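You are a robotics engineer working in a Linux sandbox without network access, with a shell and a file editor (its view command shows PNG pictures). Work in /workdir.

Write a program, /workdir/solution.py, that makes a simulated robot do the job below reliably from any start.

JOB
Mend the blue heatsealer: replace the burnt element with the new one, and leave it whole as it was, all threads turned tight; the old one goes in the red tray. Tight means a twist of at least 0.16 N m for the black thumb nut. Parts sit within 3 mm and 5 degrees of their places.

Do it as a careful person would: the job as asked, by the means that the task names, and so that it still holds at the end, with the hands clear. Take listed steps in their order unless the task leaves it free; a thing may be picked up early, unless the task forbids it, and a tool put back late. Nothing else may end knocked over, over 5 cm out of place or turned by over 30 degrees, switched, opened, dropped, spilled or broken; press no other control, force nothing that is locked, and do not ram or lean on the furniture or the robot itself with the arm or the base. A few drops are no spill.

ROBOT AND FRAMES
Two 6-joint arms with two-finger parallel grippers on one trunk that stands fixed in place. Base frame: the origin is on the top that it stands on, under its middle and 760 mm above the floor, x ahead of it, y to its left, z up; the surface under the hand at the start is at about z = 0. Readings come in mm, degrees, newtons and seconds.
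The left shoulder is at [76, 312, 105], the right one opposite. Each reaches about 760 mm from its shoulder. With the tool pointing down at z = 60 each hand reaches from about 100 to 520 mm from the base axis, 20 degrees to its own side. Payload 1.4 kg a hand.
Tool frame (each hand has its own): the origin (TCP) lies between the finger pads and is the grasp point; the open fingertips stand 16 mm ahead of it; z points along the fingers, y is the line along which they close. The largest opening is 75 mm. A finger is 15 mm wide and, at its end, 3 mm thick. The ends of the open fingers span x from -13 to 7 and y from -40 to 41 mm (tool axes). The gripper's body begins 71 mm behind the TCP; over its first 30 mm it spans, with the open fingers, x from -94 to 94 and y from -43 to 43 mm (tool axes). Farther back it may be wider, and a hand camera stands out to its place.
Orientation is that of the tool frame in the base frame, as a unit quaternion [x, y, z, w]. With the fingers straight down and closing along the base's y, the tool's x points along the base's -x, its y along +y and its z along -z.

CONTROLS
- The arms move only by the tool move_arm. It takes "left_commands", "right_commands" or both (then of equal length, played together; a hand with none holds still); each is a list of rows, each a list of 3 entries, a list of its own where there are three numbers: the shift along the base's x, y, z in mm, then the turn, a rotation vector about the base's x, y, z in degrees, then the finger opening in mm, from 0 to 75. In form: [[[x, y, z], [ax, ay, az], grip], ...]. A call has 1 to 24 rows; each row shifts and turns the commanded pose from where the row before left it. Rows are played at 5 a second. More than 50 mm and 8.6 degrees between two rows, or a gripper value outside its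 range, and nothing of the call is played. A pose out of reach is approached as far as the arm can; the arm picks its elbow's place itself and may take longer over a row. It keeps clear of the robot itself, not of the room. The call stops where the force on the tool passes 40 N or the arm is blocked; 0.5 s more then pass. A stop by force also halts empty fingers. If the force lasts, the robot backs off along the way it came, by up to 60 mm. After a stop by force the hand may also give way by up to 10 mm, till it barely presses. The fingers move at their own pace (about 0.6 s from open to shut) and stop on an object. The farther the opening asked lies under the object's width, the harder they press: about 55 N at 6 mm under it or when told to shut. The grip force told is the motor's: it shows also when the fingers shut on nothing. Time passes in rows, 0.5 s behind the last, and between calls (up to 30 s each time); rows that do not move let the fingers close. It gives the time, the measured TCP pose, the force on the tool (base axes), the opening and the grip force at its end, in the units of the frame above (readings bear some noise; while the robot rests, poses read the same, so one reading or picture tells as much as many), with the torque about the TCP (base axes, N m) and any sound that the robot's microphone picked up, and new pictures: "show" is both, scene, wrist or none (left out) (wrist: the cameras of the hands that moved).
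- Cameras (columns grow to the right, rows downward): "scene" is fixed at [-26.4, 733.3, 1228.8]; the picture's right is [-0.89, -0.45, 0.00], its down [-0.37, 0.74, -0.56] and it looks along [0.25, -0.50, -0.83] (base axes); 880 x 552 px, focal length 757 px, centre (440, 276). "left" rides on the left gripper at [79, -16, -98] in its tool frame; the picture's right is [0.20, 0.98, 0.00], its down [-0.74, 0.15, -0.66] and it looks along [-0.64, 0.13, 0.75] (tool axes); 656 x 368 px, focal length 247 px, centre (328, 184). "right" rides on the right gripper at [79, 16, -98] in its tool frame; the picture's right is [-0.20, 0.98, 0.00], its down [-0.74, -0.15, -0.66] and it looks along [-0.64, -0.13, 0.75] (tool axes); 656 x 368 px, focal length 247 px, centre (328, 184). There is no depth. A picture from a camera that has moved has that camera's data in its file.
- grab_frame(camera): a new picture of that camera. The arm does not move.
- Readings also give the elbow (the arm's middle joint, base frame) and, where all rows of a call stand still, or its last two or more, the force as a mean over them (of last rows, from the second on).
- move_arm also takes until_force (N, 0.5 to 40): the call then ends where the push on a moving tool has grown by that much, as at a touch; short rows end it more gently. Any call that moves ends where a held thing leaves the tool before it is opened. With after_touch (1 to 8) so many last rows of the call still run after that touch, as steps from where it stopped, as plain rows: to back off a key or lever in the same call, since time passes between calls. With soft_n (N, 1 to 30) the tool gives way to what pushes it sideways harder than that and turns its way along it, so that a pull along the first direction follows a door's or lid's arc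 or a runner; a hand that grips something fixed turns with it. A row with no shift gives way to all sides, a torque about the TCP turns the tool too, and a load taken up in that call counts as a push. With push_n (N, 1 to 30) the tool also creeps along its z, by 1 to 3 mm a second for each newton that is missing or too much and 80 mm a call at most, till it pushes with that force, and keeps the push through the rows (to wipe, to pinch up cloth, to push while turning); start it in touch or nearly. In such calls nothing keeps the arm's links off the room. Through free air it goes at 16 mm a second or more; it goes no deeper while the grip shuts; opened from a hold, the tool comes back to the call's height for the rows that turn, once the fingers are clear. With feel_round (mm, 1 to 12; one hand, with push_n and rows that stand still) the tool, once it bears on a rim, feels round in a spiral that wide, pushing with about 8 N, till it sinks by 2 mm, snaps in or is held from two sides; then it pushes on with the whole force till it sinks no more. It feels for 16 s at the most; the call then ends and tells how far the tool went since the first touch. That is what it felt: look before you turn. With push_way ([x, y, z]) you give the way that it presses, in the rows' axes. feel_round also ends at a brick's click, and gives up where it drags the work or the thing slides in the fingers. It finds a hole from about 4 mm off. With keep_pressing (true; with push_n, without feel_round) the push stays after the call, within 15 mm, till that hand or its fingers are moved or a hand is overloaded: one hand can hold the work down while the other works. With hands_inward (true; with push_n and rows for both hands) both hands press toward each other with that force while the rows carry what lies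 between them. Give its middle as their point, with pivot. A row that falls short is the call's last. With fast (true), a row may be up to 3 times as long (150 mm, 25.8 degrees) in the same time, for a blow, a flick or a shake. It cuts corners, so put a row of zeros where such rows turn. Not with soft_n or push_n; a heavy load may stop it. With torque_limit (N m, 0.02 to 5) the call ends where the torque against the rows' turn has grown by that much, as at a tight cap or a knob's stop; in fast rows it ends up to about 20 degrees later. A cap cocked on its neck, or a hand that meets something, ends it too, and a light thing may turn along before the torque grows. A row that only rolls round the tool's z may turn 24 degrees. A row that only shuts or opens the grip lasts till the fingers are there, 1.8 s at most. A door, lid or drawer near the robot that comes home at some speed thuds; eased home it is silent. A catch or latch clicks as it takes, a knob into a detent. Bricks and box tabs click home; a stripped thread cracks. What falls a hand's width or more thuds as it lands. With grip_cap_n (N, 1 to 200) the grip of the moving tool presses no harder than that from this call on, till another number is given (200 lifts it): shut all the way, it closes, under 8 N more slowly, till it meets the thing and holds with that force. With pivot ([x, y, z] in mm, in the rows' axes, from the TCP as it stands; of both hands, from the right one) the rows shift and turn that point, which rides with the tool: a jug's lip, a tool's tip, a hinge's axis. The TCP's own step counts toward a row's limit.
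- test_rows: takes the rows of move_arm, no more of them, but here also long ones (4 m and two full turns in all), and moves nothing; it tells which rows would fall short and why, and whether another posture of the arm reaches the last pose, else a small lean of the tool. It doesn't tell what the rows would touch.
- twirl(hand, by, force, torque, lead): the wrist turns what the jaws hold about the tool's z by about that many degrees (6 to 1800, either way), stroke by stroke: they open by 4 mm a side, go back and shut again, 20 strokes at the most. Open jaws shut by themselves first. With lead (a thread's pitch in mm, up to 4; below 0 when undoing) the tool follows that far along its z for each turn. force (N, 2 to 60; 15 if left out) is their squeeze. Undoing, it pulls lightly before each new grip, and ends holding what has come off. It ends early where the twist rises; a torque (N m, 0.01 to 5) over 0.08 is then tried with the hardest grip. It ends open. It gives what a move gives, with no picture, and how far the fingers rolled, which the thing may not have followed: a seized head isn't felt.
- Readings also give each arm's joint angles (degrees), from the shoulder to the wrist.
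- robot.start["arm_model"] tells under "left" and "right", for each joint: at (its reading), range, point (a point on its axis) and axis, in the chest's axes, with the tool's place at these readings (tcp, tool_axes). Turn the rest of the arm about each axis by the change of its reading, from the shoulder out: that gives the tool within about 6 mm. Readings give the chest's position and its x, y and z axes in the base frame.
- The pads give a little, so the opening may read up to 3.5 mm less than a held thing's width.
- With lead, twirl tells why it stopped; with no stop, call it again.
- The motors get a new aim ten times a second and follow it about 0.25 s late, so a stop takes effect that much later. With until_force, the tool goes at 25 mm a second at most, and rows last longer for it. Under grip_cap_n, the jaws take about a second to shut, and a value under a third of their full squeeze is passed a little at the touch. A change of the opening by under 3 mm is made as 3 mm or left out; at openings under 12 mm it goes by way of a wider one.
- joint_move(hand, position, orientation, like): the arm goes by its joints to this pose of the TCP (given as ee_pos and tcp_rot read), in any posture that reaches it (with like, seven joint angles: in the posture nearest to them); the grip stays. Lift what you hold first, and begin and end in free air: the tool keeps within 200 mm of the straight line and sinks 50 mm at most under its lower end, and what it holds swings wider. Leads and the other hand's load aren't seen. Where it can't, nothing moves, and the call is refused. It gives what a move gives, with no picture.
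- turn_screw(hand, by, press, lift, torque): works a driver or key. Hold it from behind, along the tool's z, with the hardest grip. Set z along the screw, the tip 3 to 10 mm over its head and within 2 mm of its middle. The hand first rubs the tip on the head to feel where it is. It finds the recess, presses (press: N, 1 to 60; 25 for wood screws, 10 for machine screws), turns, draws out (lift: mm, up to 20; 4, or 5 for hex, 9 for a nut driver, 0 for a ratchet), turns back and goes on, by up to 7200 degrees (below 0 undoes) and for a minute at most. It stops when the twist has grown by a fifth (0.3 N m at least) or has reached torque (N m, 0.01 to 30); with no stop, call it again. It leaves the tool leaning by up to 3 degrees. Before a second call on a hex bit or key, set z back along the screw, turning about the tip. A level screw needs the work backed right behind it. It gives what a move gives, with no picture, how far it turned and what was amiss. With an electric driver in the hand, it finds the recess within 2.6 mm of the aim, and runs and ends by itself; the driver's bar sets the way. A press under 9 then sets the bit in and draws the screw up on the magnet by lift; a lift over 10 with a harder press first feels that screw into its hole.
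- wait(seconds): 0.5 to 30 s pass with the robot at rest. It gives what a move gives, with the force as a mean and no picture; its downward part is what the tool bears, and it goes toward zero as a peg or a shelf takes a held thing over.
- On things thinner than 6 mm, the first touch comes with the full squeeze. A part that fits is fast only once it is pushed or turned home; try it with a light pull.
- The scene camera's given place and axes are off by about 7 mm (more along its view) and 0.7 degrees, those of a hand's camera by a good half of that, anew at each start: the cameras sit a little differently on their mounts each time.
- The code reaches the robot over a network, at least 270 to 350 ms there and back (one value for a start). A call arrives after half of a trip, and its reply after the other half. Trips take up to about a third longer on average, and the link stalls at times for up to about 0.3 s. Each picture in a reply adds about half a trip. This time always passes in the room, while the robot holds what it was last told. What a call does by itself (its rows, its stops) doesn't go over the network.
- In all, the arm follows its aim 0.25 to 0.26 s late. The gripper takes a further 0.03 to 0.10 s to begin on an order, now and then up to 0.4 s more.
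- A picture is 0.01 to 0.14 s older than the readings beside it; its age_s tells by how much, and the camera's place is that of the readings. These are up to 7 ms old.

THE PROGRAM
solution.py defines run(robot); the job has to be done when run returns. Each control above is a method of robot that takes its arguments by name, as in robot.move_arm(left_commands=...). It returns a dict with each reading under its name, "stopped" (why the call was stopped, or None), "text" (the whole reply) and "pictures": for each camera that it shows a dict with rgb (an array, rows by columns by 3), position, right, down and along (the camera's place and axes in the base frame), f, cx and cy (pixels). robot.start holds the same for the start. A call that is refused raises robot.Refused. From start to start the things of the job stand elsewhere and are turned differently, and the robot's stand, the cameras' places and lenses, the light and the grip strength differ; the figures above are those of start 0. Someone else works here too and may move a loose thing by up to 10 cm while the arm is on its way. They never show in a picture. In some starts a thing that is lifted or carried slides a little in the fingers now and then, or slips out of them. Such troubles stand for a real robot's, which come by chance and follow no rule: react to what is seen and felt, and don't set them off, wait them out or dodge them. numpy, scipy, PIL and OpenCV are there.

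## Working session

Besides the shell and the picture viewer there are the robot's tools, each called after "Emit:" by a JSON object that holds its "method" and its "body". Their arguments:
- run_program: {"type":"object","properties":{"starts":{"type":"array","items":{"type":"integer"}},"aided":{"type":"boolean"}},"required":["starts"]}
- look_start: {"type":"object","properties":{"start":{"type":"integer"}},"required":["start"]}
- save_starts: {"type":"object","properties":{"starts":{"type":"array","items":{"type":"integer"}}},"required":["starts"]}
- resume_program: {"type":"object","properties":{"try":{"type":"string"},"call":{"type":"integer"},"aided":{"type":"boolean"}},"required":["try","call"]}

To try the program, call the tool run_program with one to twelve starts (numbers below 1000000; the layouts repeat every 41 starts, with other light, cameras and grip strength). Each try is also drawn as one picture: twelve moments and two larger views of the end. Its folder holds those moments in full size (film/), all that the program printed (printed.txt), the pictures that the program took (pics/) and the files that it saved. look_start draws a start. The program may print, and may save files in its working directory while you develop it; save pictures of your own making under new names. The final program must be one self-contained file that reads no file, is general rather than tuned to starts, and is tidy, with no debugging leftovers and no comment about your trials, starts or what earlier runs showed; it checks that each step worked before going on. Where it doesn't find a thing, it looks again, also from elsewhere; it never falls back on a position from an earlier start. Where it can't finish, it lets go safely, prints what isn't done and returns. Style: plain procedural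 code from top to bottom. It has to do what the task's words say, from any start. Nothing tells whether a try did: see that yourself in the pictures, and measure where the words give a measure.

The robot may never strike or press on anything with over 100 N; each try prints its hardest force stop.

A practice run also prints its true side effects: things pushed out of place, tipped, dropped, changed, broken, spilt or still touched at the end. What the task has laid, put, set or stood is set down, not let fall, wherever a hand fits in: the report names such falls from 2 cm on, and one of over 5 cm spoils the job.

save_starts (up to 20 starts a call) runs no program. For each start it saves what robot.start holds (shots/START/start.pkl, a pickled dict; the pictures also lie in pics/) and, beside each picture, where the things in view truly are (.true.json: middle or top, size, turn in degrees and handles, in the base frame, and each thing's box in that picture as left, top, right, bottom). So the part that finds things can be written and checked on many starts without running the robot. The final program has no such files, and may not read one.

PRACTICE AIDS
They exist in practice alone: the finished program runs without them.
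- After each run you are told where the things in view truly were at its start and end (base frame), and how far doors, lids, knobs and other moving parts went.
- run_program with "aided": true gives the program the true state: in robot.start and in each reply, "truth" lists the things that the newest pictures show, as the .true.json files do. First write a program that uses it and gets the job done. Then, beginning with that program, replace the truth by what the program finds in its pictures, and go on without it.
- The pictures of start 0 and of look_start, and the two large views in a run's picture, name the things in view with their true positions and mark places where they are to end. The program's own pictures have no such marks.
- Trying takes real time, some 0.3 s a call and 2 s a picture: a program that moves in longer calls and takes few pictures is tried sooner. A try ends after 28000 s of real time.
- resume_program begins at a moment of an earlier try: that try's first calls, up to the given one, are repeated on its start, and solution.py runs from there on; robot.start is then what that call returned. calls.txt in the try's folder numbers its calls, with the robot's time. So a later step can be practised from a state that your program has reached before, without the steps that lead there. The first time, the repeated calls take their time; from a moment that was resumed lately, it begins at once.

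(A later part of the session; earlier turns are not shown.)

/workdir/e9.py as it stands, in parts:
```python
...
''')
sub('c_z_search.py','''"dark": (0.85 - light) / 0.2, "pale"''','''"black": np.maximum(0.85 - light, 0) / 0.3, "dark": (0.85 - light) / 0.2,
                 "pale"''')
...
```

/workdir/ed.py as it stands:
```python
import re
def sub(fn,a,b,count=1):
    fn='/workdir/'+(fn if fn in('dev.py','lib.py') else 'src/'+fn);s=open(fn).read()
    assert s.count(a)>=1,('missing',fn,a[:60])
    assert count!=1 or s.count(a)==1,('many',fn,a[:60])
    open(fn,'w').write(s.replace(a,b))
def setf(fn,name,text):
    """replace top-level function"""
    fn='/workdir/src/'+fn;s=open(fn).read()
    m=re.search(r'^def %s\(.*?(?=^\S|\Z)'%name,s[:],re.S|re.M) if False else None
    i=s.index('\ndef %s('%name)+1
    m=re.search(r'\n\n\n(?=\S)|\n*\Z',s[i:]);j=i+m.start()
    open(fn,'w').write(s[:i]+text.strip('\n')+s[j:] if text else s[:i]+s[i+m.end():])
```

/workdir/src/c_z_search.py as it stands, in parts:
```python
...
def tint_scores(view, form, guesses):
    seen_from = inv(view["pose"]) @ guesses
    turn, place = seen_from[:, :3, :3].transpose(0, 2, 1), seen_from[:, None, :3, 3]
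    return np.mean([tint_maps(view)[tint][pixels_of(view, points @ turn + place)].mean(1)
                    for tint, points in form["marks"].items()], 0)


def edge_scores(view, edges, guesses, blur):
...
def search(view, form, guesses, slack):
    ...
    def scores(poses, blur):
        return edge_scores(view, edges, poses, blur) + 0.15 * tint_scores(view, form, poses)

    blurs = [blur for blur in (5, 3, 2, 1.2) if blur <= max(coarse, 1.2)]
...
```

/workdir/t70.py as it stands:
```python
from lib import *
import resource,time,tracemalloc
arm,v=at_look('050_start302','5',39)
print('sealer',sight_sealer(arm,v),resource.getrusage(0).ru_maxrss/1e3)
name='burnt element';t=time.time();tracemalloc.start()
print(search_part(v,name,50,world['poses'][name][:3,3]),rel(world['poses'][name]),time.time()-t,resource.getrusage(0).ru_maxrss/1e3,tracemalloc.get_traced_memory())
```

```bash
cd /workdir; python - <<'E'
from ed import *
sub('c_z_search.py','''        return edge_scores(view, edges, poses, blur) + 0.15 * tint_scores(view, form, poses)
''','''        return np.concatenate([edge_scores(view, edges, some, blur) + 0.15 * tint_scores(view, form, some)
                               for some in np.array_split(poses, len(poses) // 500 + 1)])
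''')
E
python t70.py; grep -E "look [0-9]+ " runs/050_start306/log.txt | awk '{n=substr($1,2); sub(/\|.*/,"",n); if(n+0>=528 && n+0<=702) print n":"$3}' | tr '\n' ' '; cat zoom.py; cat vd.py
```

```text
sealer True 156.576
True (-231.6 6.0 11.2|-179.9 -0.1 107.7) 8.089239358901978 219.236 (53265119, 80621545)
528:97 530:98 532:99 537:100 544:101 546:102 548:103 550:104 555:105 557:106 562:107 564:108 566:109 570:110 572:111 577:112 581:113 583:114 587:115 590:116 595:117 599:118 601:119 605:120 608:121 613:122 626:123 641:124 655:125 666:126 680:127 689:128 693:129 696:130 698:131 700:132 import sys,cv2,numpy as np
def zoom(img,x0,y0,x1,y1,s,grid=10):
    c=cv2.resize(img[y0:y1,x0:x1],None,fx=s,fy=s,interpolation=cv2.INTER_CUBIC)
    if grid:
        for x in range((x0//grid+1)*grid,x1,grid):
            X=int((x-x0)*s); cv2.line(c,(X,0),(X,6),(0,255,0),1)
            if x%(2*grid)==0: cv2.putText(c,str(x),(X-12,18),0,0.4,(0,255,0),1)
        for y in range((y0//grid+1)*grid,y1,grid):
            Y=int((y-y0)*s); cv2.line(c,(0,Y),(6,Y),(0,255,0),1)
            if y%(2*grid)==0: cv2.putText(c,str(y),(8,Y+4),0,0.4,(0,255,0),1)
    return c
def tile(ims,cols):
    w=max(i.shape[1] for i in ims);h=max(i.shape[0] for i in ims)
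    W=np.zeros((h*((len(ims)+cols-1)//cols),w*cols,3),np.uint8)
    for k,i in enumerate(ims): W[(k//cols)*h:(k//cols)*h+i.shape[0],(k%cols)*w:(k%cols)*w+i.shape[1]]=i
    return W
if __name__=='__main__':
    a=sys.argv[1:];cols=int(a[0]);s=float(a[1]);ims=[]
    for t in a[2:]:
        f,b=t.split(':');ims.append(zoom(cv2.imread(f),*map(int,b.split(',')),s))
    cv2.imwrite('v/a.png',tile(ims,cols))
from lib import *
# usage: vd.py run cols scale n...  : looks with the model drawn in
run=sys.argv[1];cols=int(sys.argv[2]);s=float(sys.argv[3]);ims=[]
for n in sys.argv[4:]:
    v=load_look(glob.glob('runs/%s*'%run)[0]+'/looks/%03d.pkl'%int(n));im=big(v,s).copy();d=v['d']
    its=[(SHAPES[k],T) for k,T in d['poses'].items()]
    try: dots(im,v,its,s=s)
    except Exception as e: print(e)
    cv2.putText(im,n,(5,20),0,.7,(0,255,0),2);ims.append(im)
cv2.imwrite('v/a.png',tile(ims,cols))
```

```bash
cd /workdir && cat main.py && wc -l src/*.py && cat src/a_geom.py src/b_model.py
```

```text
RESUME=None;LAST=99;INJECT={}
CAP=3300;DROPS=4
   83 src/a_geom.py
  149 src/b_model.py
  232 src/c_vision.py
  104 src/c_z_search.py
  241 src/d_arm.py
  173 src/e_plan.py
  277 src/e_see.py
  448 src/f_handle.py
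  128 src/g_nut.py
  207 src/h_job.py
 2042 total
"""Mend the blue heatsealer: swap its burnt element for the new one.

The hand cameras are matched against edge models of the sealer and its parts. That gives the
parts' poses and, from the sealer, the gap between each arm's readings and its true pose.
Lengths are in mm and angles in degrees. A pose is a 4 x 4 matrix in the base frame. A twist is
a shift and a rotation vector about a given point.
"""
from itertools import product

import cv2
import numpy as np
from scipy.spatial.distance import cdist
from scipy.spatial.transform import Rotation

EX, EY, EZ = np.eye(3)
ORIGIN = np.zeros(3)


class Trouble(Exception):
    """A step did not work."""


# ---------------------------------------------------------------- geometry

def rot(vector):
    return cv2.Rodrigues(np.radians(np.asarray(vector, float)))[0]


def rotvec(R):
    return Rotation.from_matrix(R).as_rotvec(degrees=True)


def pose(place=ORIGIN, R=np.eye(3)):
    T = np.eye(4)
    T[:3, :3], T[:3, 3] = R, place
    return T


def flat(x, y, z=0.0, yaw=0.0):
    return pose((x, y, z), rot(EZ * yaw))


def inv(T):
    return pose(-T[:3, :3].T @ T[:3, 3], T[:3, :3].T)


def apply(T, points):
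    return np.asarray(points) @ T[:3, :3].T + T[:3, 3]


def unit(v):
    return v / np.maximum(np.linalg.norm(v, axis=-1, keepdims=True), 1e-9)


def twist(x, centre):
    R = rot(x[3:])
    return pose(centre + x[:3] - R @ centre, R)


def gap(A, B):
    """The twist about B's origin that takes pose B to pose A."""
    return np.r_[A[:3, 3] - B[:3, 3], rotvec(A[:3, :3] @ B[:3, :3].T)]


def raised(T, height):
    return pose(EZ * height) @ T


def level(T):
    return flat(*T[:3, 3], yaw_of(T))


def yaw_of(T):
    return np.degrees(np.arctan2(T[1, 0], T[0, 0]))


def tilt_of(T):
    return np.degrees(np.arccos(np.clip(T[2, 2], -1, 1)))


def wrap(angle, period=360.0):
    return (angle + period / 2) % period - period / 2

# ---------------------------------------------------------------- shapes
# An edge sample is a row: point, tangent, the normals of its two faces, radius of its rounding.
# A solid hides edges: a box or an upright cylinder, given by its lowest and highest corner.
# Marks are points of a known tint. A part's origin is in the middle of its underside.

def line(a, b, n1, n2, radius=0.0, step=4.0):
    a, b = np.array(a, float), np.array(b, float)
    count = max(3, int(np.linalg.norm(b - a) / step))
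    along = (np.arange(count)[:, None] + 0.5) / count
    return np.c_[a + (b - a) * along, np.tile(np.r_[unit(b - a), n1, n2, radius], (count, 1))]


def ring(centre, radius, count, facing=EZ, outward=1):
    angle = np.arange(count) * 2 * np.pi / count
    out = np.c_[np.cos(angle), np.sin(angle), 0 * angle]
    return np.c_[centre + radius * out, np.cross(EZ, out), np.tile(facing, (count, 1)), outward * out, 0 * angle]


def rectangle(x, y, z, facing=EZ, outward=1):
    return np.concatenate([np.r_[line((-x, s * y, z), (x, s * y, z), facing, outward * s * EY),
                                 line((s * x, -y, z), (s * x, y, z), facing, outward * s * EX, step=1.5)]
                           for s in (-1, 1)])


def shaft(x, radius, low, high):
    return np.concatenate([line((x, 0, low), (x, 0, high), a * EX, b * EY, radius, 1.5)
                           for a in (-1, 1) for b in (-1, 1)])


def grid(xs, ys, zs):
    return np.stack(np.meshgrid(xs, ys, zs), -1).reshape(-1, 3).astype(float)


def box(x, y, low, high, x0=0.0, y0=0.0):
    return "box", np.array([x0 - x, y0 - y, low]), np.array([x0 + x, y0 + y, high])


def cylinder(radius, low, high, x0=0.0):
    return ("cylinder",) + box(radius, radius, low, high, x0)[1:]


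def shape(edges, solids, marks):
    low, high = np.min([s[1] for s in solids], 0), np.max([s[2] for s in solids], 0)
    return {"edges": np.concatenate(edges), "solids": solids, "marks": marks, "low": low, "high": high,
            "skin": grid(*[np.linspace(a, b, 2 + int((b - a) / 14)) for a, b in zip(low, high)])}


STUD_X, PIN_X, DECK, TRAY_FLOOR, REST_TOP = 114.0, 90.0, 60.0, 4.0, 14.0
DIAL = np.array([-78, 46, 30.8])


def body_shape():
    """x runs toward the hinge and y toward the label; the origin is on the table under the element."""
    r = 5.6
    x0, x1, y, low, high = -132.9 + r, 195.5 - r, 40.1 - r, 4.4 + r, DECK - r
    edges = [line((x0, -y, high), (x0, y, high), EZ, -EX, r, 3), line((x0, -y, low), (x0, y, low), -EZ, -EX, r),
             line((x1, -y, low), (x1, y, low), -EZ, EX, r)]
    solids = [box(162, 38.3, 6, 58.3, 31), box(158, 34.5, 50, DECK, 31), box(20, 30, DECK, 100, 172)]
    for s in (-1, 1):
        stud, pin = s * STUD_X, s * PIN_X
        edges += [line((x0, s * y, high), (140, s * y, high), EZ, s * EY, r),
                  line((x0, s * y, low), (x1, s * y, low), -EZ, s * EY, r, 8),
                  line((x0, s * y, low), (x0, s * y, high), -EX, s * EY, r, 3),
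                  line((x1, s * y, low), (x1, s * y, high), EX, s * EY, r, 5),
                  ring((stud, 0, 62), 7, 20), shaft(stud, 2.45, 65, 75.5), ring((stud, 0, 77.5), 1.5, 8),
                  shaft(pin, 1.9, 60.5, 69.5)]
        solids.append(cylinder(2.3, DECK, 77.5, stud))
    label, socket = pose((44.1, 40.3, 30.8), rot(-90 * EX)), pose((-133.1, 0, 27.3), rot(-90 * EY))
    dial = pose(DIAL - 6 * EY, rot(-90 * EX))
    for T, rows in ((label, rectangle(47.2, 15.4, 0)), (socket, rectangle(9.9, 13.4, 0)),
                    (dial, np.r_[ring((0, 0, 11.5), 11, 20), shaft(0, 11, 3, 10)])):
        if T is not dial:
            rows[:, 9:12] = EZ
        edges.append(np.c_[apply(T, rows[:, :3]), (rows[:, 3:12].reshape(-1, 3) @ T[:3, :3].T).reshape(-1, 9), rows[:, 12]])
    return shape(edges, solids, {"blue": np.r_[grid(range(-125, 151, 25), (-33, 33), [DECK]), grid([-132], (-28, 28), (15, 45))]})


def frame_shape():
    edges, solids = [rectangle(100, 10.1, 3, outward=-1), rectangle(100, 10.1, 0, -EZ, 0), rectangle(127, 24, 0, -EZ, 0)], []
    for s in (-1, 1):
        edges += [line((s * 127, -24, 3), (s * 127, 24, 3), EZ, s * EX, step=2.5),
                  line((-70, s * 24, 11.7), (70, s * 24, 11.7), EZ, s * EY),
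                  line((-70, s * 21.9, 11.7), (70, s * 21.9, 11.7), EZ, -s * EY, step=8),
                  ring((s * STUD_X, 0, 3), 3.1, 12, outward=-1), ring((s * STUD_X, 0, 0), 3.1, 12, -EZ, 0)]
        for e in (-1, 1):
            edges += [line((e * 70, s * 24, 3), (e * 127, s * 24, 3), EZ, s * EY),
                      line((e * 69.7, s * 24, 3), (e * 69.7, s * 24, 11.7), e * EX, s * EY, step=2)]
        solids += [box(70, 1.1, 0, 11.7, 0, s * 22.9), box(127, 6.95, 0, 3, 0, s * 17.05),
                   box(13.5, 24, 0, 3, s * 113.5)]
    return shape(edges, solids, {"plain": grid(range(-120, 121, 30), (-16, 16), [3])})


def cover_shape():
    edges = [rectangle(84, 8.6, 10)]
    for s in (-1, 1):
        edges += [line((-84, s * 19.9, 2), (84, s * 19.9, 2), EZ, s * EY)]
        edges += [line((-84, s * y, 0), (84, s * y, 0), -EZ, -EZ, step=6) for y in (6.6, 19.9)]
        for e in (-1, 1):
            edges += [line((e * 84, s * 8.6, 2), (e * 84, s * 19.9, 2), EZ, e * EX, step=2),
                      line((e * 84, s * 6.6, 0), (e * 84, s * 19.9, 0), -EZ, -EZ, step=2)]
    return shape(edges, [box(84, 8.6, 0, 10), box(84, 19.9, 0, 2)], {"warm": grid(range(-78, 79, 26), (-14, 0, 14), [2])})


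def element_shape(marks):
    edges = [rectangle(97.8, 5.9, 7.4), rectangle(97.8, 5.9, 0, -EZ)]
    for s in (-1, 1):
        edges += [ring((s * PIN_X, 0, 7.4), 2.75, 12, outward=-1), ring((s * PIN_X, 0, 0), 2.75, 12, -EZ, -1),
                  line((s * 82.3, -5.9, 7.4), (s * 82.3, 5.9, 7.4), EZ, EZ, step=2),
                  line((-80, s * 2, 7.7), (80, s * 2, 7.7), EZ, EZ, step=8)]
        edges += [line((s * 97.8, e * 5.9, 0), (s * 97.8, e * 5.9, 7.4), s * EX, e * EY, step=2) for e in (-1, 1)]
    return shape(edges, [box(97.8, 5.9, 0, 7.4)], dict(marks, warm=grid((-95, -85, 85, 95), (-3, 3), [7.4])))


def nut_shape():
    edges = [ring((0, 0, 16), 12.25, 32), ring((0, 0, 5.3), 12.25, 32, -EZ), shaft(0, 12.4, 6, 15),
             ring((0, 0, 16), 2.55, 12, outward=-1), ring((0, 0, 0), 2.55, 12, -EZ, -1),
             ring((0, 0, 0), 6.5, 20, -EZ, 0), shaft(0, 6.5, 0.5, 4.5)]
    inside = np.concatenate([ring((0, 0, z), radius, 10)[:, :3] for radius, z in ((10.5, 8), (10.5, 13.5), (6, 11))])
    return shape(edges, [cylinder(12.25, 5.3, 16), cylinder(6.5, 0, 5.3)], {"plain": inside, "black": inside})


def tray_shape():
    solids = [box(123, 40.5, 1, TRAY_FLOOR)]
    for s in (-1, 1):
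        solids += [box(124, 1, 3, 21, 0, s * 40.5), box(1, 41.5, 3, 21, s * 123)]
    return shape([rectangle(124, 41.5, 21)], solids, {"red": grid(range(-115, 116, 23), (-34, 34), [20])})


TRAY_HULL = np.r_[grid((-125, 125), (-35, 35), (3, 21)), grid((-118, 118), (-42.5, 42.5), (3, 21))]
RIBBON = grid(range(-70, 71, 20), [0], [7.4])
SHAPES = {"sealer": body_shape(), "tray": tray_shape(), "cover": cover_shape(), "frame": frame_shape(),
          "burnt element": element_shape({"dark": RIBBON}), "new element": element_shape({"pale": RIBBON + 3.8 * EY}),
          "end nut": nut_shape(), "hinge nut": nut_shape()}
SEATS = {"burnt element": flat(0, 0, DECK), "new element": flat(0, 0, DECK), "cover": flat(0, 0, DECK),
         "frame": flat(0, 0, DECK + 2), "end nut": flat(-STUD_X, 0, DECK + 5), "hinge nut": flat(STUD_X, 0, DECK + 5)}
NUTS, WIDE = ("end nut", "hinge nut"), ("frame", "cover")
# Where a part is gripped: its width there, and the grasp point's height and place along it.
GRIPS = {"frame": (48, 18.5, -50), "cover": (17, 20, -45), "burnt element": (12, 18.3, -45),
         "new element": (12, 18.3, -45), "end nut": (24.5, 23.5, 0), "hinge nut": (24.5, 23.5, 0)}

# The outlines of the right hand's shut fingers as its camera sees them, and that camera's mount,
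# in the tool frame. The left hand is the mirror image.
FINGERS = (np.array([[4.71, -25.37, -64.17], [6.81, -23.08, -49.73], [6.56, -7.8, -12.49], [6.37, -3.14, 14.93],
                     [5.56, -0.56, 14.81], [-6.05, -0.04, 13.17], [-48.35, -2.47, -34.11]]),
           np.array([[-57.63, 2.34, -45.32], [-9.05, -0.79, 9.75], [4.55, -0.19, 16.2], [6.26, 2.29, 15.25],
                     [6.35, 7.22, -12.55], [6.31, 24.94, -54.71], [6.17, 24.97, -62.33], [-41.98, 24.05, -63.06]]))
MOUNT = pose((78.62, 16.3, -98.21), rot((-29.499, -36.235, 96.816)))
```

```bash
cd /workdir && cat src/c_vision.py src/c_z_search.py
```

```text
# ---------------------------------------------------------------- edge matching

GAMMA = 2.2


def project(view, points):
    local = (points - view["pose"][:3, 3]) @ view["pose"][:3, :3]
    return local[..., :2] / np.maximum(local[..., 2:], 1.0) * view["f"] + view["centre"]


def softness(rgb):
    """The variance of the camera's blur, from how much some more blur flattens the strongest edges."""
    grey = rgb.astype(np.float32).mean(2)
    sharp, soft = [np.hypot(*np.gradient(image)) for image in (grey, cv2.GaussianBlur(grey, (0, 0), 1.5))]
    edges = (soft >= np.percentile(soft, 96)) & (sharp >= 0.9 * cv2.dilate(sharp, np.ones((3, 3))))
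    return 1.5 ** 2 / max(float(np.median(sharp[edges] / (soft[edges] + 1e-6))) ** 2 - 1, 1.7)


def make_view(picture, camera_pose):
    """A picture with its blur evened out in linear light, and its shadows lifted."""
    rgb = picture["rgb"]
    fine, coarse = [cv2.GaussianBlur((rgb.astype(np.float32) + 8) ** GAMMA, (0, 0), size) for size in (0.6, 1.2)]
    light = np.maximum(fine + 2 * max(softness(rgb) - 0.36, 0) * (fine - coarse), fine / 3)
    return {"rgb": rgb, "image": 16 * light ** (0.5 / GAMMA), "pose": camera_pose, "f": picture["f"],
            "centre": np.array([picture["cx"], picture["cy"]]) - 0.5,
            "mask": np.zeros(rgb.shape[:2], bool), "maps": {}}


def edge_maps(view, blur):
    """Edge strength in eight directions, spread by blur pixels."""
    maps = view["maps"]
    if not maps:
        image = cv2.GaussianBlur(view["image"], (0, 0), 0.8)
        gx, gy = cv2.Sobel(image, -1, 1, 0) / 8, cv2.Sobel(image, -1, 0, 1) / 8
        xx, xy, yy = (gx * gx).sum(2), (gx * gy).sum(2), (gy * gy).sum(2)
        strength, angle = (xx + yy) / (xx + yy + 36) * ~view["mask"], 0.5 * np.arctan2(2 * xy, xx - yy)
        maps[0] = [(strength * np.cos(angle - k * np.pi / 8) ** 8).astype(np.float32) for k in range(8)]
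    if blur not in maps:
        maps[blur] = np.stack([cv2.GaussianBlur(m, (0, 0), blur) for m in maps[0]]) * np.sqrt(1 + blur ** 2 / 2)
    return maps[blur]


def outline(edges, T, eye):
    """The points and tangents of the edges of a shape at pose T, and which of them face the eye."""
    points, radius = apply(T, edges[:, :3]), edges[:, 12]
    tangents, n1, n2 = [edges[:, i:i + 3] @ T[:3, :3].T for i in (3, 6, 9)]
    sight = unit(eye - points)
    side = unit(np.cross(tangents, sight))
    side *= np.sign((side * (n1 + n2)).sum(1))[:, None]
    points = points + radius[:, None] * unit(side + sight * (radius / np.linalg.norm(eye - points, axis=1))[:, None])
    a, b = (n1 * unit(eye - points)).sum(1), (n2 * unit(eye - points)).sum(1)
    return points, tangents, np.where(radius > 0, a * b < 0, np.maximum(a, b) > 0.2)


def hidden(points, eye, items):
    behind = np.zeros(len(points), bool)
    for form, T in items:
        start = apply(inv(T), eye)
        ray = apply(inv(T), points) - start + 1e-9
        length = np.linalg.norm(ray, axis=1)
        for kind, low, high in form["solids"]:
            a, b = (low - start) / ray, (high - start) / ray
            enter, leave = np.minimum(a, b).max(1), np.maximum(a, b).min(1)
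            if kind == "cylinder":
                off, square = start[:2] - (low + high)[:2] / 2, (ray[:, :2] ** 2).sum(1)
                middle = -ray[:, :2] @ off / square
                half = np.sqrt(np.maximum(middle ** 2 - (off @ off - (high[0] - low[0]) ** 2 / 4) / square, 0))
                enter, leave = np.maximum(enter, middle - half), np.minimum(leave, middle + half)
            behind |= (np.minimum(leave, 1) - np.maximum(enter, 0)) * length > 0.5
    return behind


def in_picture(view, points):
    u = project(view, points)
    height, width = view["mask"].shape
    inside = (u > 3).all(-1) & (u < (width - 4, height - 4)).all(-1)
    inside &= (points - view["pose"][:3, 3]) @ view["pose"][:3, 2] > 15
    inside[inside] = ~view["mask"][u[inside][:, 1].astype(int), u[inside][:, 0].astype(int)]
    return inside


def fair_shares(slants):
    """Weights by which the few edges across a long thing count as much as the many along it."""
    lengthwise = np.abs(slants) > 0.95
    shares = 1 / np.maximum(np.where(lengthwise, lengthwise.sum(), (~lengthwise).sum()), 20)
    return shares / shares.sum()


def visible_edges(view, items, others=()):
    """Points of the items' edges that the view should show, their normals in the picture and their weights."""
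    eye = view["pose"][:3, 3]
    points, tangents, seen = map(np.concatenate, zip(*[outline(form["edges"], T, eye) for form, T in items]))
    seen &= in_picture(view, points)
    seen[seen] = ~hidden(points[seen], eye, list(items) + list(others))
    apart = np.unique(project(view, points[seen]) // 2 @ (1, 1000), return_index=True)[1]
    points, tangents = points[seen][apart], tangents[seen][apart]
    along = unit(project(view, points + 0.1 * tangents) - project(view, points))
    return points, np.c_[along[:, 1], -along[:, 0]], fair_shares(tangents @ items[0][1][:3, 0])


def pixel_rates(view, points, centre):
    """How the points move in the picture under a twist about centre."""
    R = view["pose"][:3, :3]
    local = (points - view["pose"][:3, 3]) @ R
    rates = np.zeros((len(points), 2, 3))
    rates[:, 0, 0] = rates[:, 1, 1] = 1 / local[:, 2]
    rates[:, :, 2] = -local[:, :2] / local[:, 2:] ** 2
    rates = view["f"] * rates @ R.T
    return np.concatenate([rates, np.radians(np.cross((points - centre)[:, None], rates))], 2)


def rough_twist(view, points, normals, shares, centre, spread, rng):
    """Random search, from blurred to sharp, for the twist that lays the edges on the picture's."""
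    way = np.round(np.arctan2(normals[:, 1], normals[:, 0]) * 8 / np.pi).astype(int) % 8
    u, rates = project(view, points).astype(np.float32), pixel_rates(view, points, centre).astype(np.float32)
    height, width = view["mask"].shape
    reach = np.sqrt(((rates * spread) ** 2).sum((1, 2)).mean())
    stiffness = np.einsum("nij,nik->jk", rates, rates) / len(points)
    trials = np.r_[np.zeros((1, 6)), rng.normal(size=(3000, 6)) * spread]
    for blur in np.repeat([b for b in (8, 5, 3, 2, 1.2, 0.8) if b <= max(reach / 3, 0.8)], 2):
        at = u + 0.5 + np.einsum("nij,mj->mni", rates, trials.astype(np.float32), optimize=True)
        x, y = np.clip(at[..., 0], 0, width - 1).astype(int), np.clip(at[..., 1], 0, height - 1).astype(int)
        score = edge_maps(view, blur)[way, y, x] @ (shares / shares.sum()) - 0.004 * ((trials / spread) ** 2).sum(1)
        best = trials[np.argsort(-score)[:60]]
        scatter = np.linalg.inv(stiffness / (blur / 2) ** 2 + np.diag(1 / (0.4 * spread) ** 2))
        trials = np.r_[best, np.repeat(best, 24, 0) + rng.multivariate_normal(np.zeros(6), scatter, 60 * 24)]
    return best[0]


def profiles(image, u, normals, reach):
    """Differences across the edge, in linear light, at half-pixel steps along each normal."""
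    steps = np.arange(-reach - 1, reach + 1.01, 0.5)
    along, total = np.c_[-normals[:, 1], normals[:, 0]], 0
    for k in (-1, 0, 1):
        at = (u[:, None] + steps[:, None] * normals[:, None] + k * along[:, None]).astype(np.float32)
        total = total + cv2.remap(image, at[..., 0], at[..., 1], cv2.INTER_LINEAR, borderMode=cv2.BORDER_REPLICATE)
    mean = total.mean(1, keepdims=True)
    light = (total / mean) ** (2 * GAMMA) * mean / (6 * GAMMA)
    return light[:, 2:] - light[:, :-2], steps[2:-2]


def nearest_peaks(slopes, steps):
    """Offset and weight of the strong, near peak in each profile."""
    a, b, c = slopes[:, :-2], slopes[:, 1:-1], slopes[:, 2:]
    peak = (b >= a) & (b > c) & (b > 4)
    pick = np.arange(len(b)), (peak * np.sqrt(np.abs(b)) * np.exp(-1.4 * (steps / steps[-1]) ** 2)).argmax(1)
    a, b, c = a[pick], b[pick], c[pick]
    offsets = steps[pick[1]] + 0.25 * np.clip((a - c) / np.minimum(a - 2 * b + c, -1e-6), -1, 1)
    return offsets, peak[pick] * b * b / (b * b + 100)


def robust_step(rates, offsets, weights, x, spread, reach):
    step = np.zeros(len(x))
    for _ in range(4):
        weighted = rates.T * weights / (1 + ((offsets - rates @ step) / (0.22 * reach)) ** 2) ** 2
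        information = weighted @ rates + np.diag(1 / spread ** 2)
        step = np.linalg.solve(information, weighted @ offsets - x / spread ** 2)
    matched = (np.abs(offsets - rates @ step) < 1) & (weights > 0.2)
    return step, np.linalg.inv(information), matched


def fit(view, items, centre, spread, others=(), tries=1):
    """Move the items as one body, by about spread at most, so that their edges match the view.

    Gives the move, its twist and covariance, and the share and count of the edge points matched.
    """
    spread, rng = np.array(spread, float), np.random.default_rng(0)
    best = {"move": np.eye(4), "twist": np.zeros(6), "cov": np.diag(spread ** 2), "share": 0.0, "count": 0, "score": -9}
    for attempt in range(tries + 1):
        x = np.zeros(6)
        for stage in ("wide", "narrow")[:2 * (attempt > 0)] + (4, 3, 3, 2, 2, 2):
            points, normals, shares = visible_edges(view, [(form, twist(x, centre) @ T) for form, T in items], others)
            if len(points) < 12:
                break
            if isinstance(stage, str):
                some = rng.permutation(len(points))[:300]
                x = x + rough_twist(view, points[some], normals[some], shares[some], centre + x[:3],
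                                    spread if stage == "wide" else spread / 3, rng)
                continue
            slopes, steps = profiles(view["image"], project(view, points), normals, stage)
            offsets, weights = nearest_peaks(np.linalg.norm(slopes, axis=2), steps)
            rates = np.einsum("ni,nij->nj", normals, pixel_rates(view, points, centre + x[:3]))
            step, cov, matched = robust_step(rates, offsets, weights, x, spread, stage)
            x = x + step
        else:
            score = (matched * np.sqrt(weights)) @ shares - 0.003 * ((x / spread) ** 2).sum()
            if score > best["score"]:
                best = {"move": twist(x, centre), "twist": x, "cov": cov, "share": matched @ shares,
                        "count": int(matched.sum()), "score": score}
    return best


def mount_pose(hand, error):
    T = MOUNT @ twist(error, ORIGIN)
    return T if hand == "right" else np.diag([1.0, -1, 1, 1]) @ T @ np.diag([-1.0, 1, 1, 1])


def finger_mask(hand, view, mount, opening):
    half = opening / 2
    parts = (np.r_[FINGERS[0], [[-60, 0, -66], [6, -26, -72]]] - EY * half, np.r_[FINGERS[1], [[-60, 0, -66]]] + EY * half,
             np.array([[-50, -70, -62], [-50, 70, -62], [20, 70, -95], [20, -70, -95]]),
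             np.array([[-10, -27, -62], [-10, 45, -62], [10, 45, -80], [10, -27, -80]]) - EY * half)
    mask = np.zeros(view["mask"].shape, np.uint8)
    for corners in parts:
        u = project(dict(view, pose=mount), corners * (1, 1 if hand == "right" else -1, 1))
        cv2.fillPoly(mask, [np.round(u).astype(np.int32)], 1)
    return cv2.dilate(mask, np.ones((7, 7), np.uint8)) > 0


def fit_mount(hand, picture, opening):
    """Find how the camera sits on the hand from the outline of the dark fingers."""
    view = make_view(picture, MOUNT)
    light = view["image"].max(2)
    light = light if hand == "right" else light[:, ::-1].copy()
    rows = np.concatenate([line(a, b, EZ, EZ, step=2) for finger, s in zip(FINGERS, (-1, 1))
                           for a, b in zip(finger[:-1] + s * EY * opening / 2, finger[1:] + s * EY * opening / 2)])
    rows = rows[project(view, rows[:, :3])[:, 1] < 295]
    spread, error = np.array([2.3, 2.3, 4.6, 0.25, 0.25, 0.25]), np.zeros(6)

    def pixels(x, shift=0.0):
        return project(dict(view, pose=mount_pose("right", x)), rows[:, :3] + shift * rows[:, 3:6])

    for reach in (30, 24, 16, 10, 6, 4, 3, 2, 2):
        u = pixels(error)
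        normals = unit(pixels(error, 0.1) - u)[:, ::-1] * (1, -1)
        offsets, weights = nearest_peaks(*profiles(light, u, normals, reach))
        rates = np.stack([((pixels(error + 0.01 * e) - u) * normals).sum(1) / 0.01 for e in np.eye(6)], 1)
        step, _, matched = robust_step(rates, offsets, weights, error, 2 * spread, reach * (1 + (reach > 5)))
        error = error + step
    return mount_pose(hand, error), matched.mean()

def fit_part(view, name, T, spread, others=(), centre=ORIGIN, tries=1):
    """Match a part near pose T; spread and centre are in its own axes."""
    local = dict(view, pose=inv(T) @ view["pose"])
    found = fit(local, [(SHAPES[name], np.eye(4))], np.array(centre, float), spread,
                [(form, inv(T) @ at) for form, at in others], tries)
    return dict(found, pose=T @ found["move"])


# ---------------------------------------------------------------- searching a picture

def tint_maps(view):
    """How well each pixel has each tint, from -1 to 1, and 0 where the picture tells nothing."""
    maps = view["maps"]
    if "tints" not in maps:
        colour = cv2.GaussianBlur(view["rgb"].astype(np.float32) + 10, (0, 0), 0.7)
        colour /= np.median((colour / colour.mean(2, keepdims=True))[::4, ::4].reshape(-1, 3), 0)
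        r, g, b = colour.transpose(2, 0, 1)
        light = colour.mean(2) / np.median(colour.mean(2)[:len(r) * 3 // 5])
        cold = (b - r) / np.maximum(r, b)
        tints = {"blue": (cold - 0.17) / 0.12, "red": np.minimum((r - g) / r - 0.33, 0.2 - (g - b) / r) / 0.08,
                 "warm": np.minimum(-cold - 0.2, (g - b) / r - 0.1) / 0.08, "plain": (0.2 - np.abs(cold)) / 0.08,
                 "black": np.maximum(0.85 - light, 0) / 0.3, "dark": (0.85 - light) / 0.2,
                 "pale": np.minimum((light - 0.85) / 0.2, (0.2 - np.abs(cold)) / 0.08)}
        maps["tints"] = {tint: np.clip(value, -1, 1) * usable_pixels(view) for tint, value in tints.items()}
    return maps["tints"]


def usable_pixels(view):
    return np.pad(~view["mask"][2:-2, 2:-2], 2)


def pixels_of(view, local):
    height, width = view["mask"].shape
    u = local[..., :2] / np.maximum(local[..., 2:], 1) * view["f"] + view["centre"] + 0.5
    return np.clip(u[..., 1], 0, height - 1).astype(int), np.clip(u[..., 0], 0, width - 1).astype(int)


def tint_scores(view, form, guesses):
    seen_from = inv(view["pose"]) @ guesses
    turn, place = seen_from[:, :3, :3].transpose(0, 2, 1), seen_from[:, None, :3, 3]
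    return np.mean([tint_maps(view)[tint][pixels_of(view, points @ turn + place)].mean(1)
                    for tint, points in form["marks"].items()], 0)


def edge_scores(view, edges, guesses, blur):
    seen_from = (inv(view["pose"]) @ guesses).astype(np.float32)
    turn, place = seen_from[:, :3, :3].transpose(0, 2, 1), seen_from[:, None, :3, 3]
    rounded = edges[:, :3] + edges[:, 12:] * unit(edges[:, 6:9] + edges[:, 9:12])
    points, tangents, n1, n2 = [v.astype(np.float32) @ turn for v in (rounded, edges[:, 3:6], edges[:, 6:9], edges[:, 9:12])]
    points += place
    a, b = (n1 * points).sum(2), (n2 * points).sum(2)
    facing = np.where(edges[:, 12] > 0, a * b < 0, np.minimum(a, b) < 0)
    along = tangents[..., :2] * points[..., 2:] - points[..., :2] * tangents[..., 2:]
    way = np.round(np.arctan2(-along[..., 0], along[..., 1]) * 8 / np.pi).astype(int) % 8
    rows, columns = pixels_of(view, points)
    strength = (np.minimum(edge_maps(view, blur)[way, rows, columns], 0.7) - 0.2) * usable_pixels(view)[rows, columns]
    return (strength * facing).sum(1) / np.maximum(facing.sum(1), 1)


def search(view, form, guesses, slack):
    """The few poses that suit the picture best, climbing from the guesses; slack is a twist's size."""
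    if len(guesses) < 200:
        return []
    rng = np.random.default_rng(0)
    edges = form["edges"][~hidden(form["edges"][:, :3] + 0.6 * EZ, 2000 * EZ, form.get("covers", ()))]
    shares = fair_shares(edges[:, 3])
    edges = edges[rng.choice(len(edges), min(len(edges), 110), replace=False, p=shares)]
    grain = np.median(np.linalg.norm(guesses[:, :3, 3] - view["pose"][:3, 3], axis=1)) / view["f"]
    coarse = min((form["high"] - form["low"])[:2].mean() / grain / 6, 6)

    def scores(poses, blur):
        return np.concatenate([edge_scores(view, edges, some, blur) + 0.15 * tint_scores(view, form, some)
                               for some in np.array_split(poses, len(poses) // 500 + 1)])

    blurs = [blur for blur in (5, 3, 2, 1.2) if blur <= max(coarse, 1.2)]
    best = guesses[np.argsort(-scores(guesses, blurs[0]))[:160]]
    for blur in np.repeat(blurs, 3):
        steps = rng.normal(size=(len(best), 16, 6)) * slack * blur * grain * rng.random((len(best), 16, 1))
        steps[:, 0] = 0
        moves = np.tile(np.eye(4), (len(best), 16, 1, 1))
        moves[..., :3, 3] = steps[..., :3]
        moves[..., :3, :3] = Rotation.from_rotvec(steps[..., 3:].reshape(-1, 3), degrees=True).as_matrix().reshape(-1, 16, 3, 3)
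        trials = best[:, None] @ moves
        score = scores(trials.reshape(-1, 4, 4), blur).reshape(-1, 16)
        best = trials[np.arange(len(best)), score.argmax(1)][np.argsort(-score.max(1))]
    few = []
    for T in best:
        if len(few) < 6 and all(np.linalg.norm(gap(T, other) * (1, 1, 1, 0.3, 0.3, 0.3)) > 12 for other in few):
            few.append(T)
    return few


def scatter(view, near, reach, heights, yaws=(0, 360)):
    """Level poses at the given heights, spread over the part of a disc that the view shows."""
    rng = np.random.default_rng(0)
    radius, angle = reach * np.sqrt(rng.random(200000)), rng.uniform(0, 2 * np.pi, 200000)
    places = np.c_[near[0] + radius * np.cos(angle), near[1] + radius * np.sin(angle), rng.choice(heights, 200000)]
    places = places[in_picture(dict(view, mask=view["mask"] & False), places)][:40000]
    guesses = np.tile(np.eye(4), (len(places), 1, 1))
    guesses[:, :3, :3] = Rotation.from_rotvec(np.outer(rng.uniform(*yaws, len(places)), EZ), degrees=True).as_matrix()
    guesses[:, :3, 3] = places
    return guesses
```

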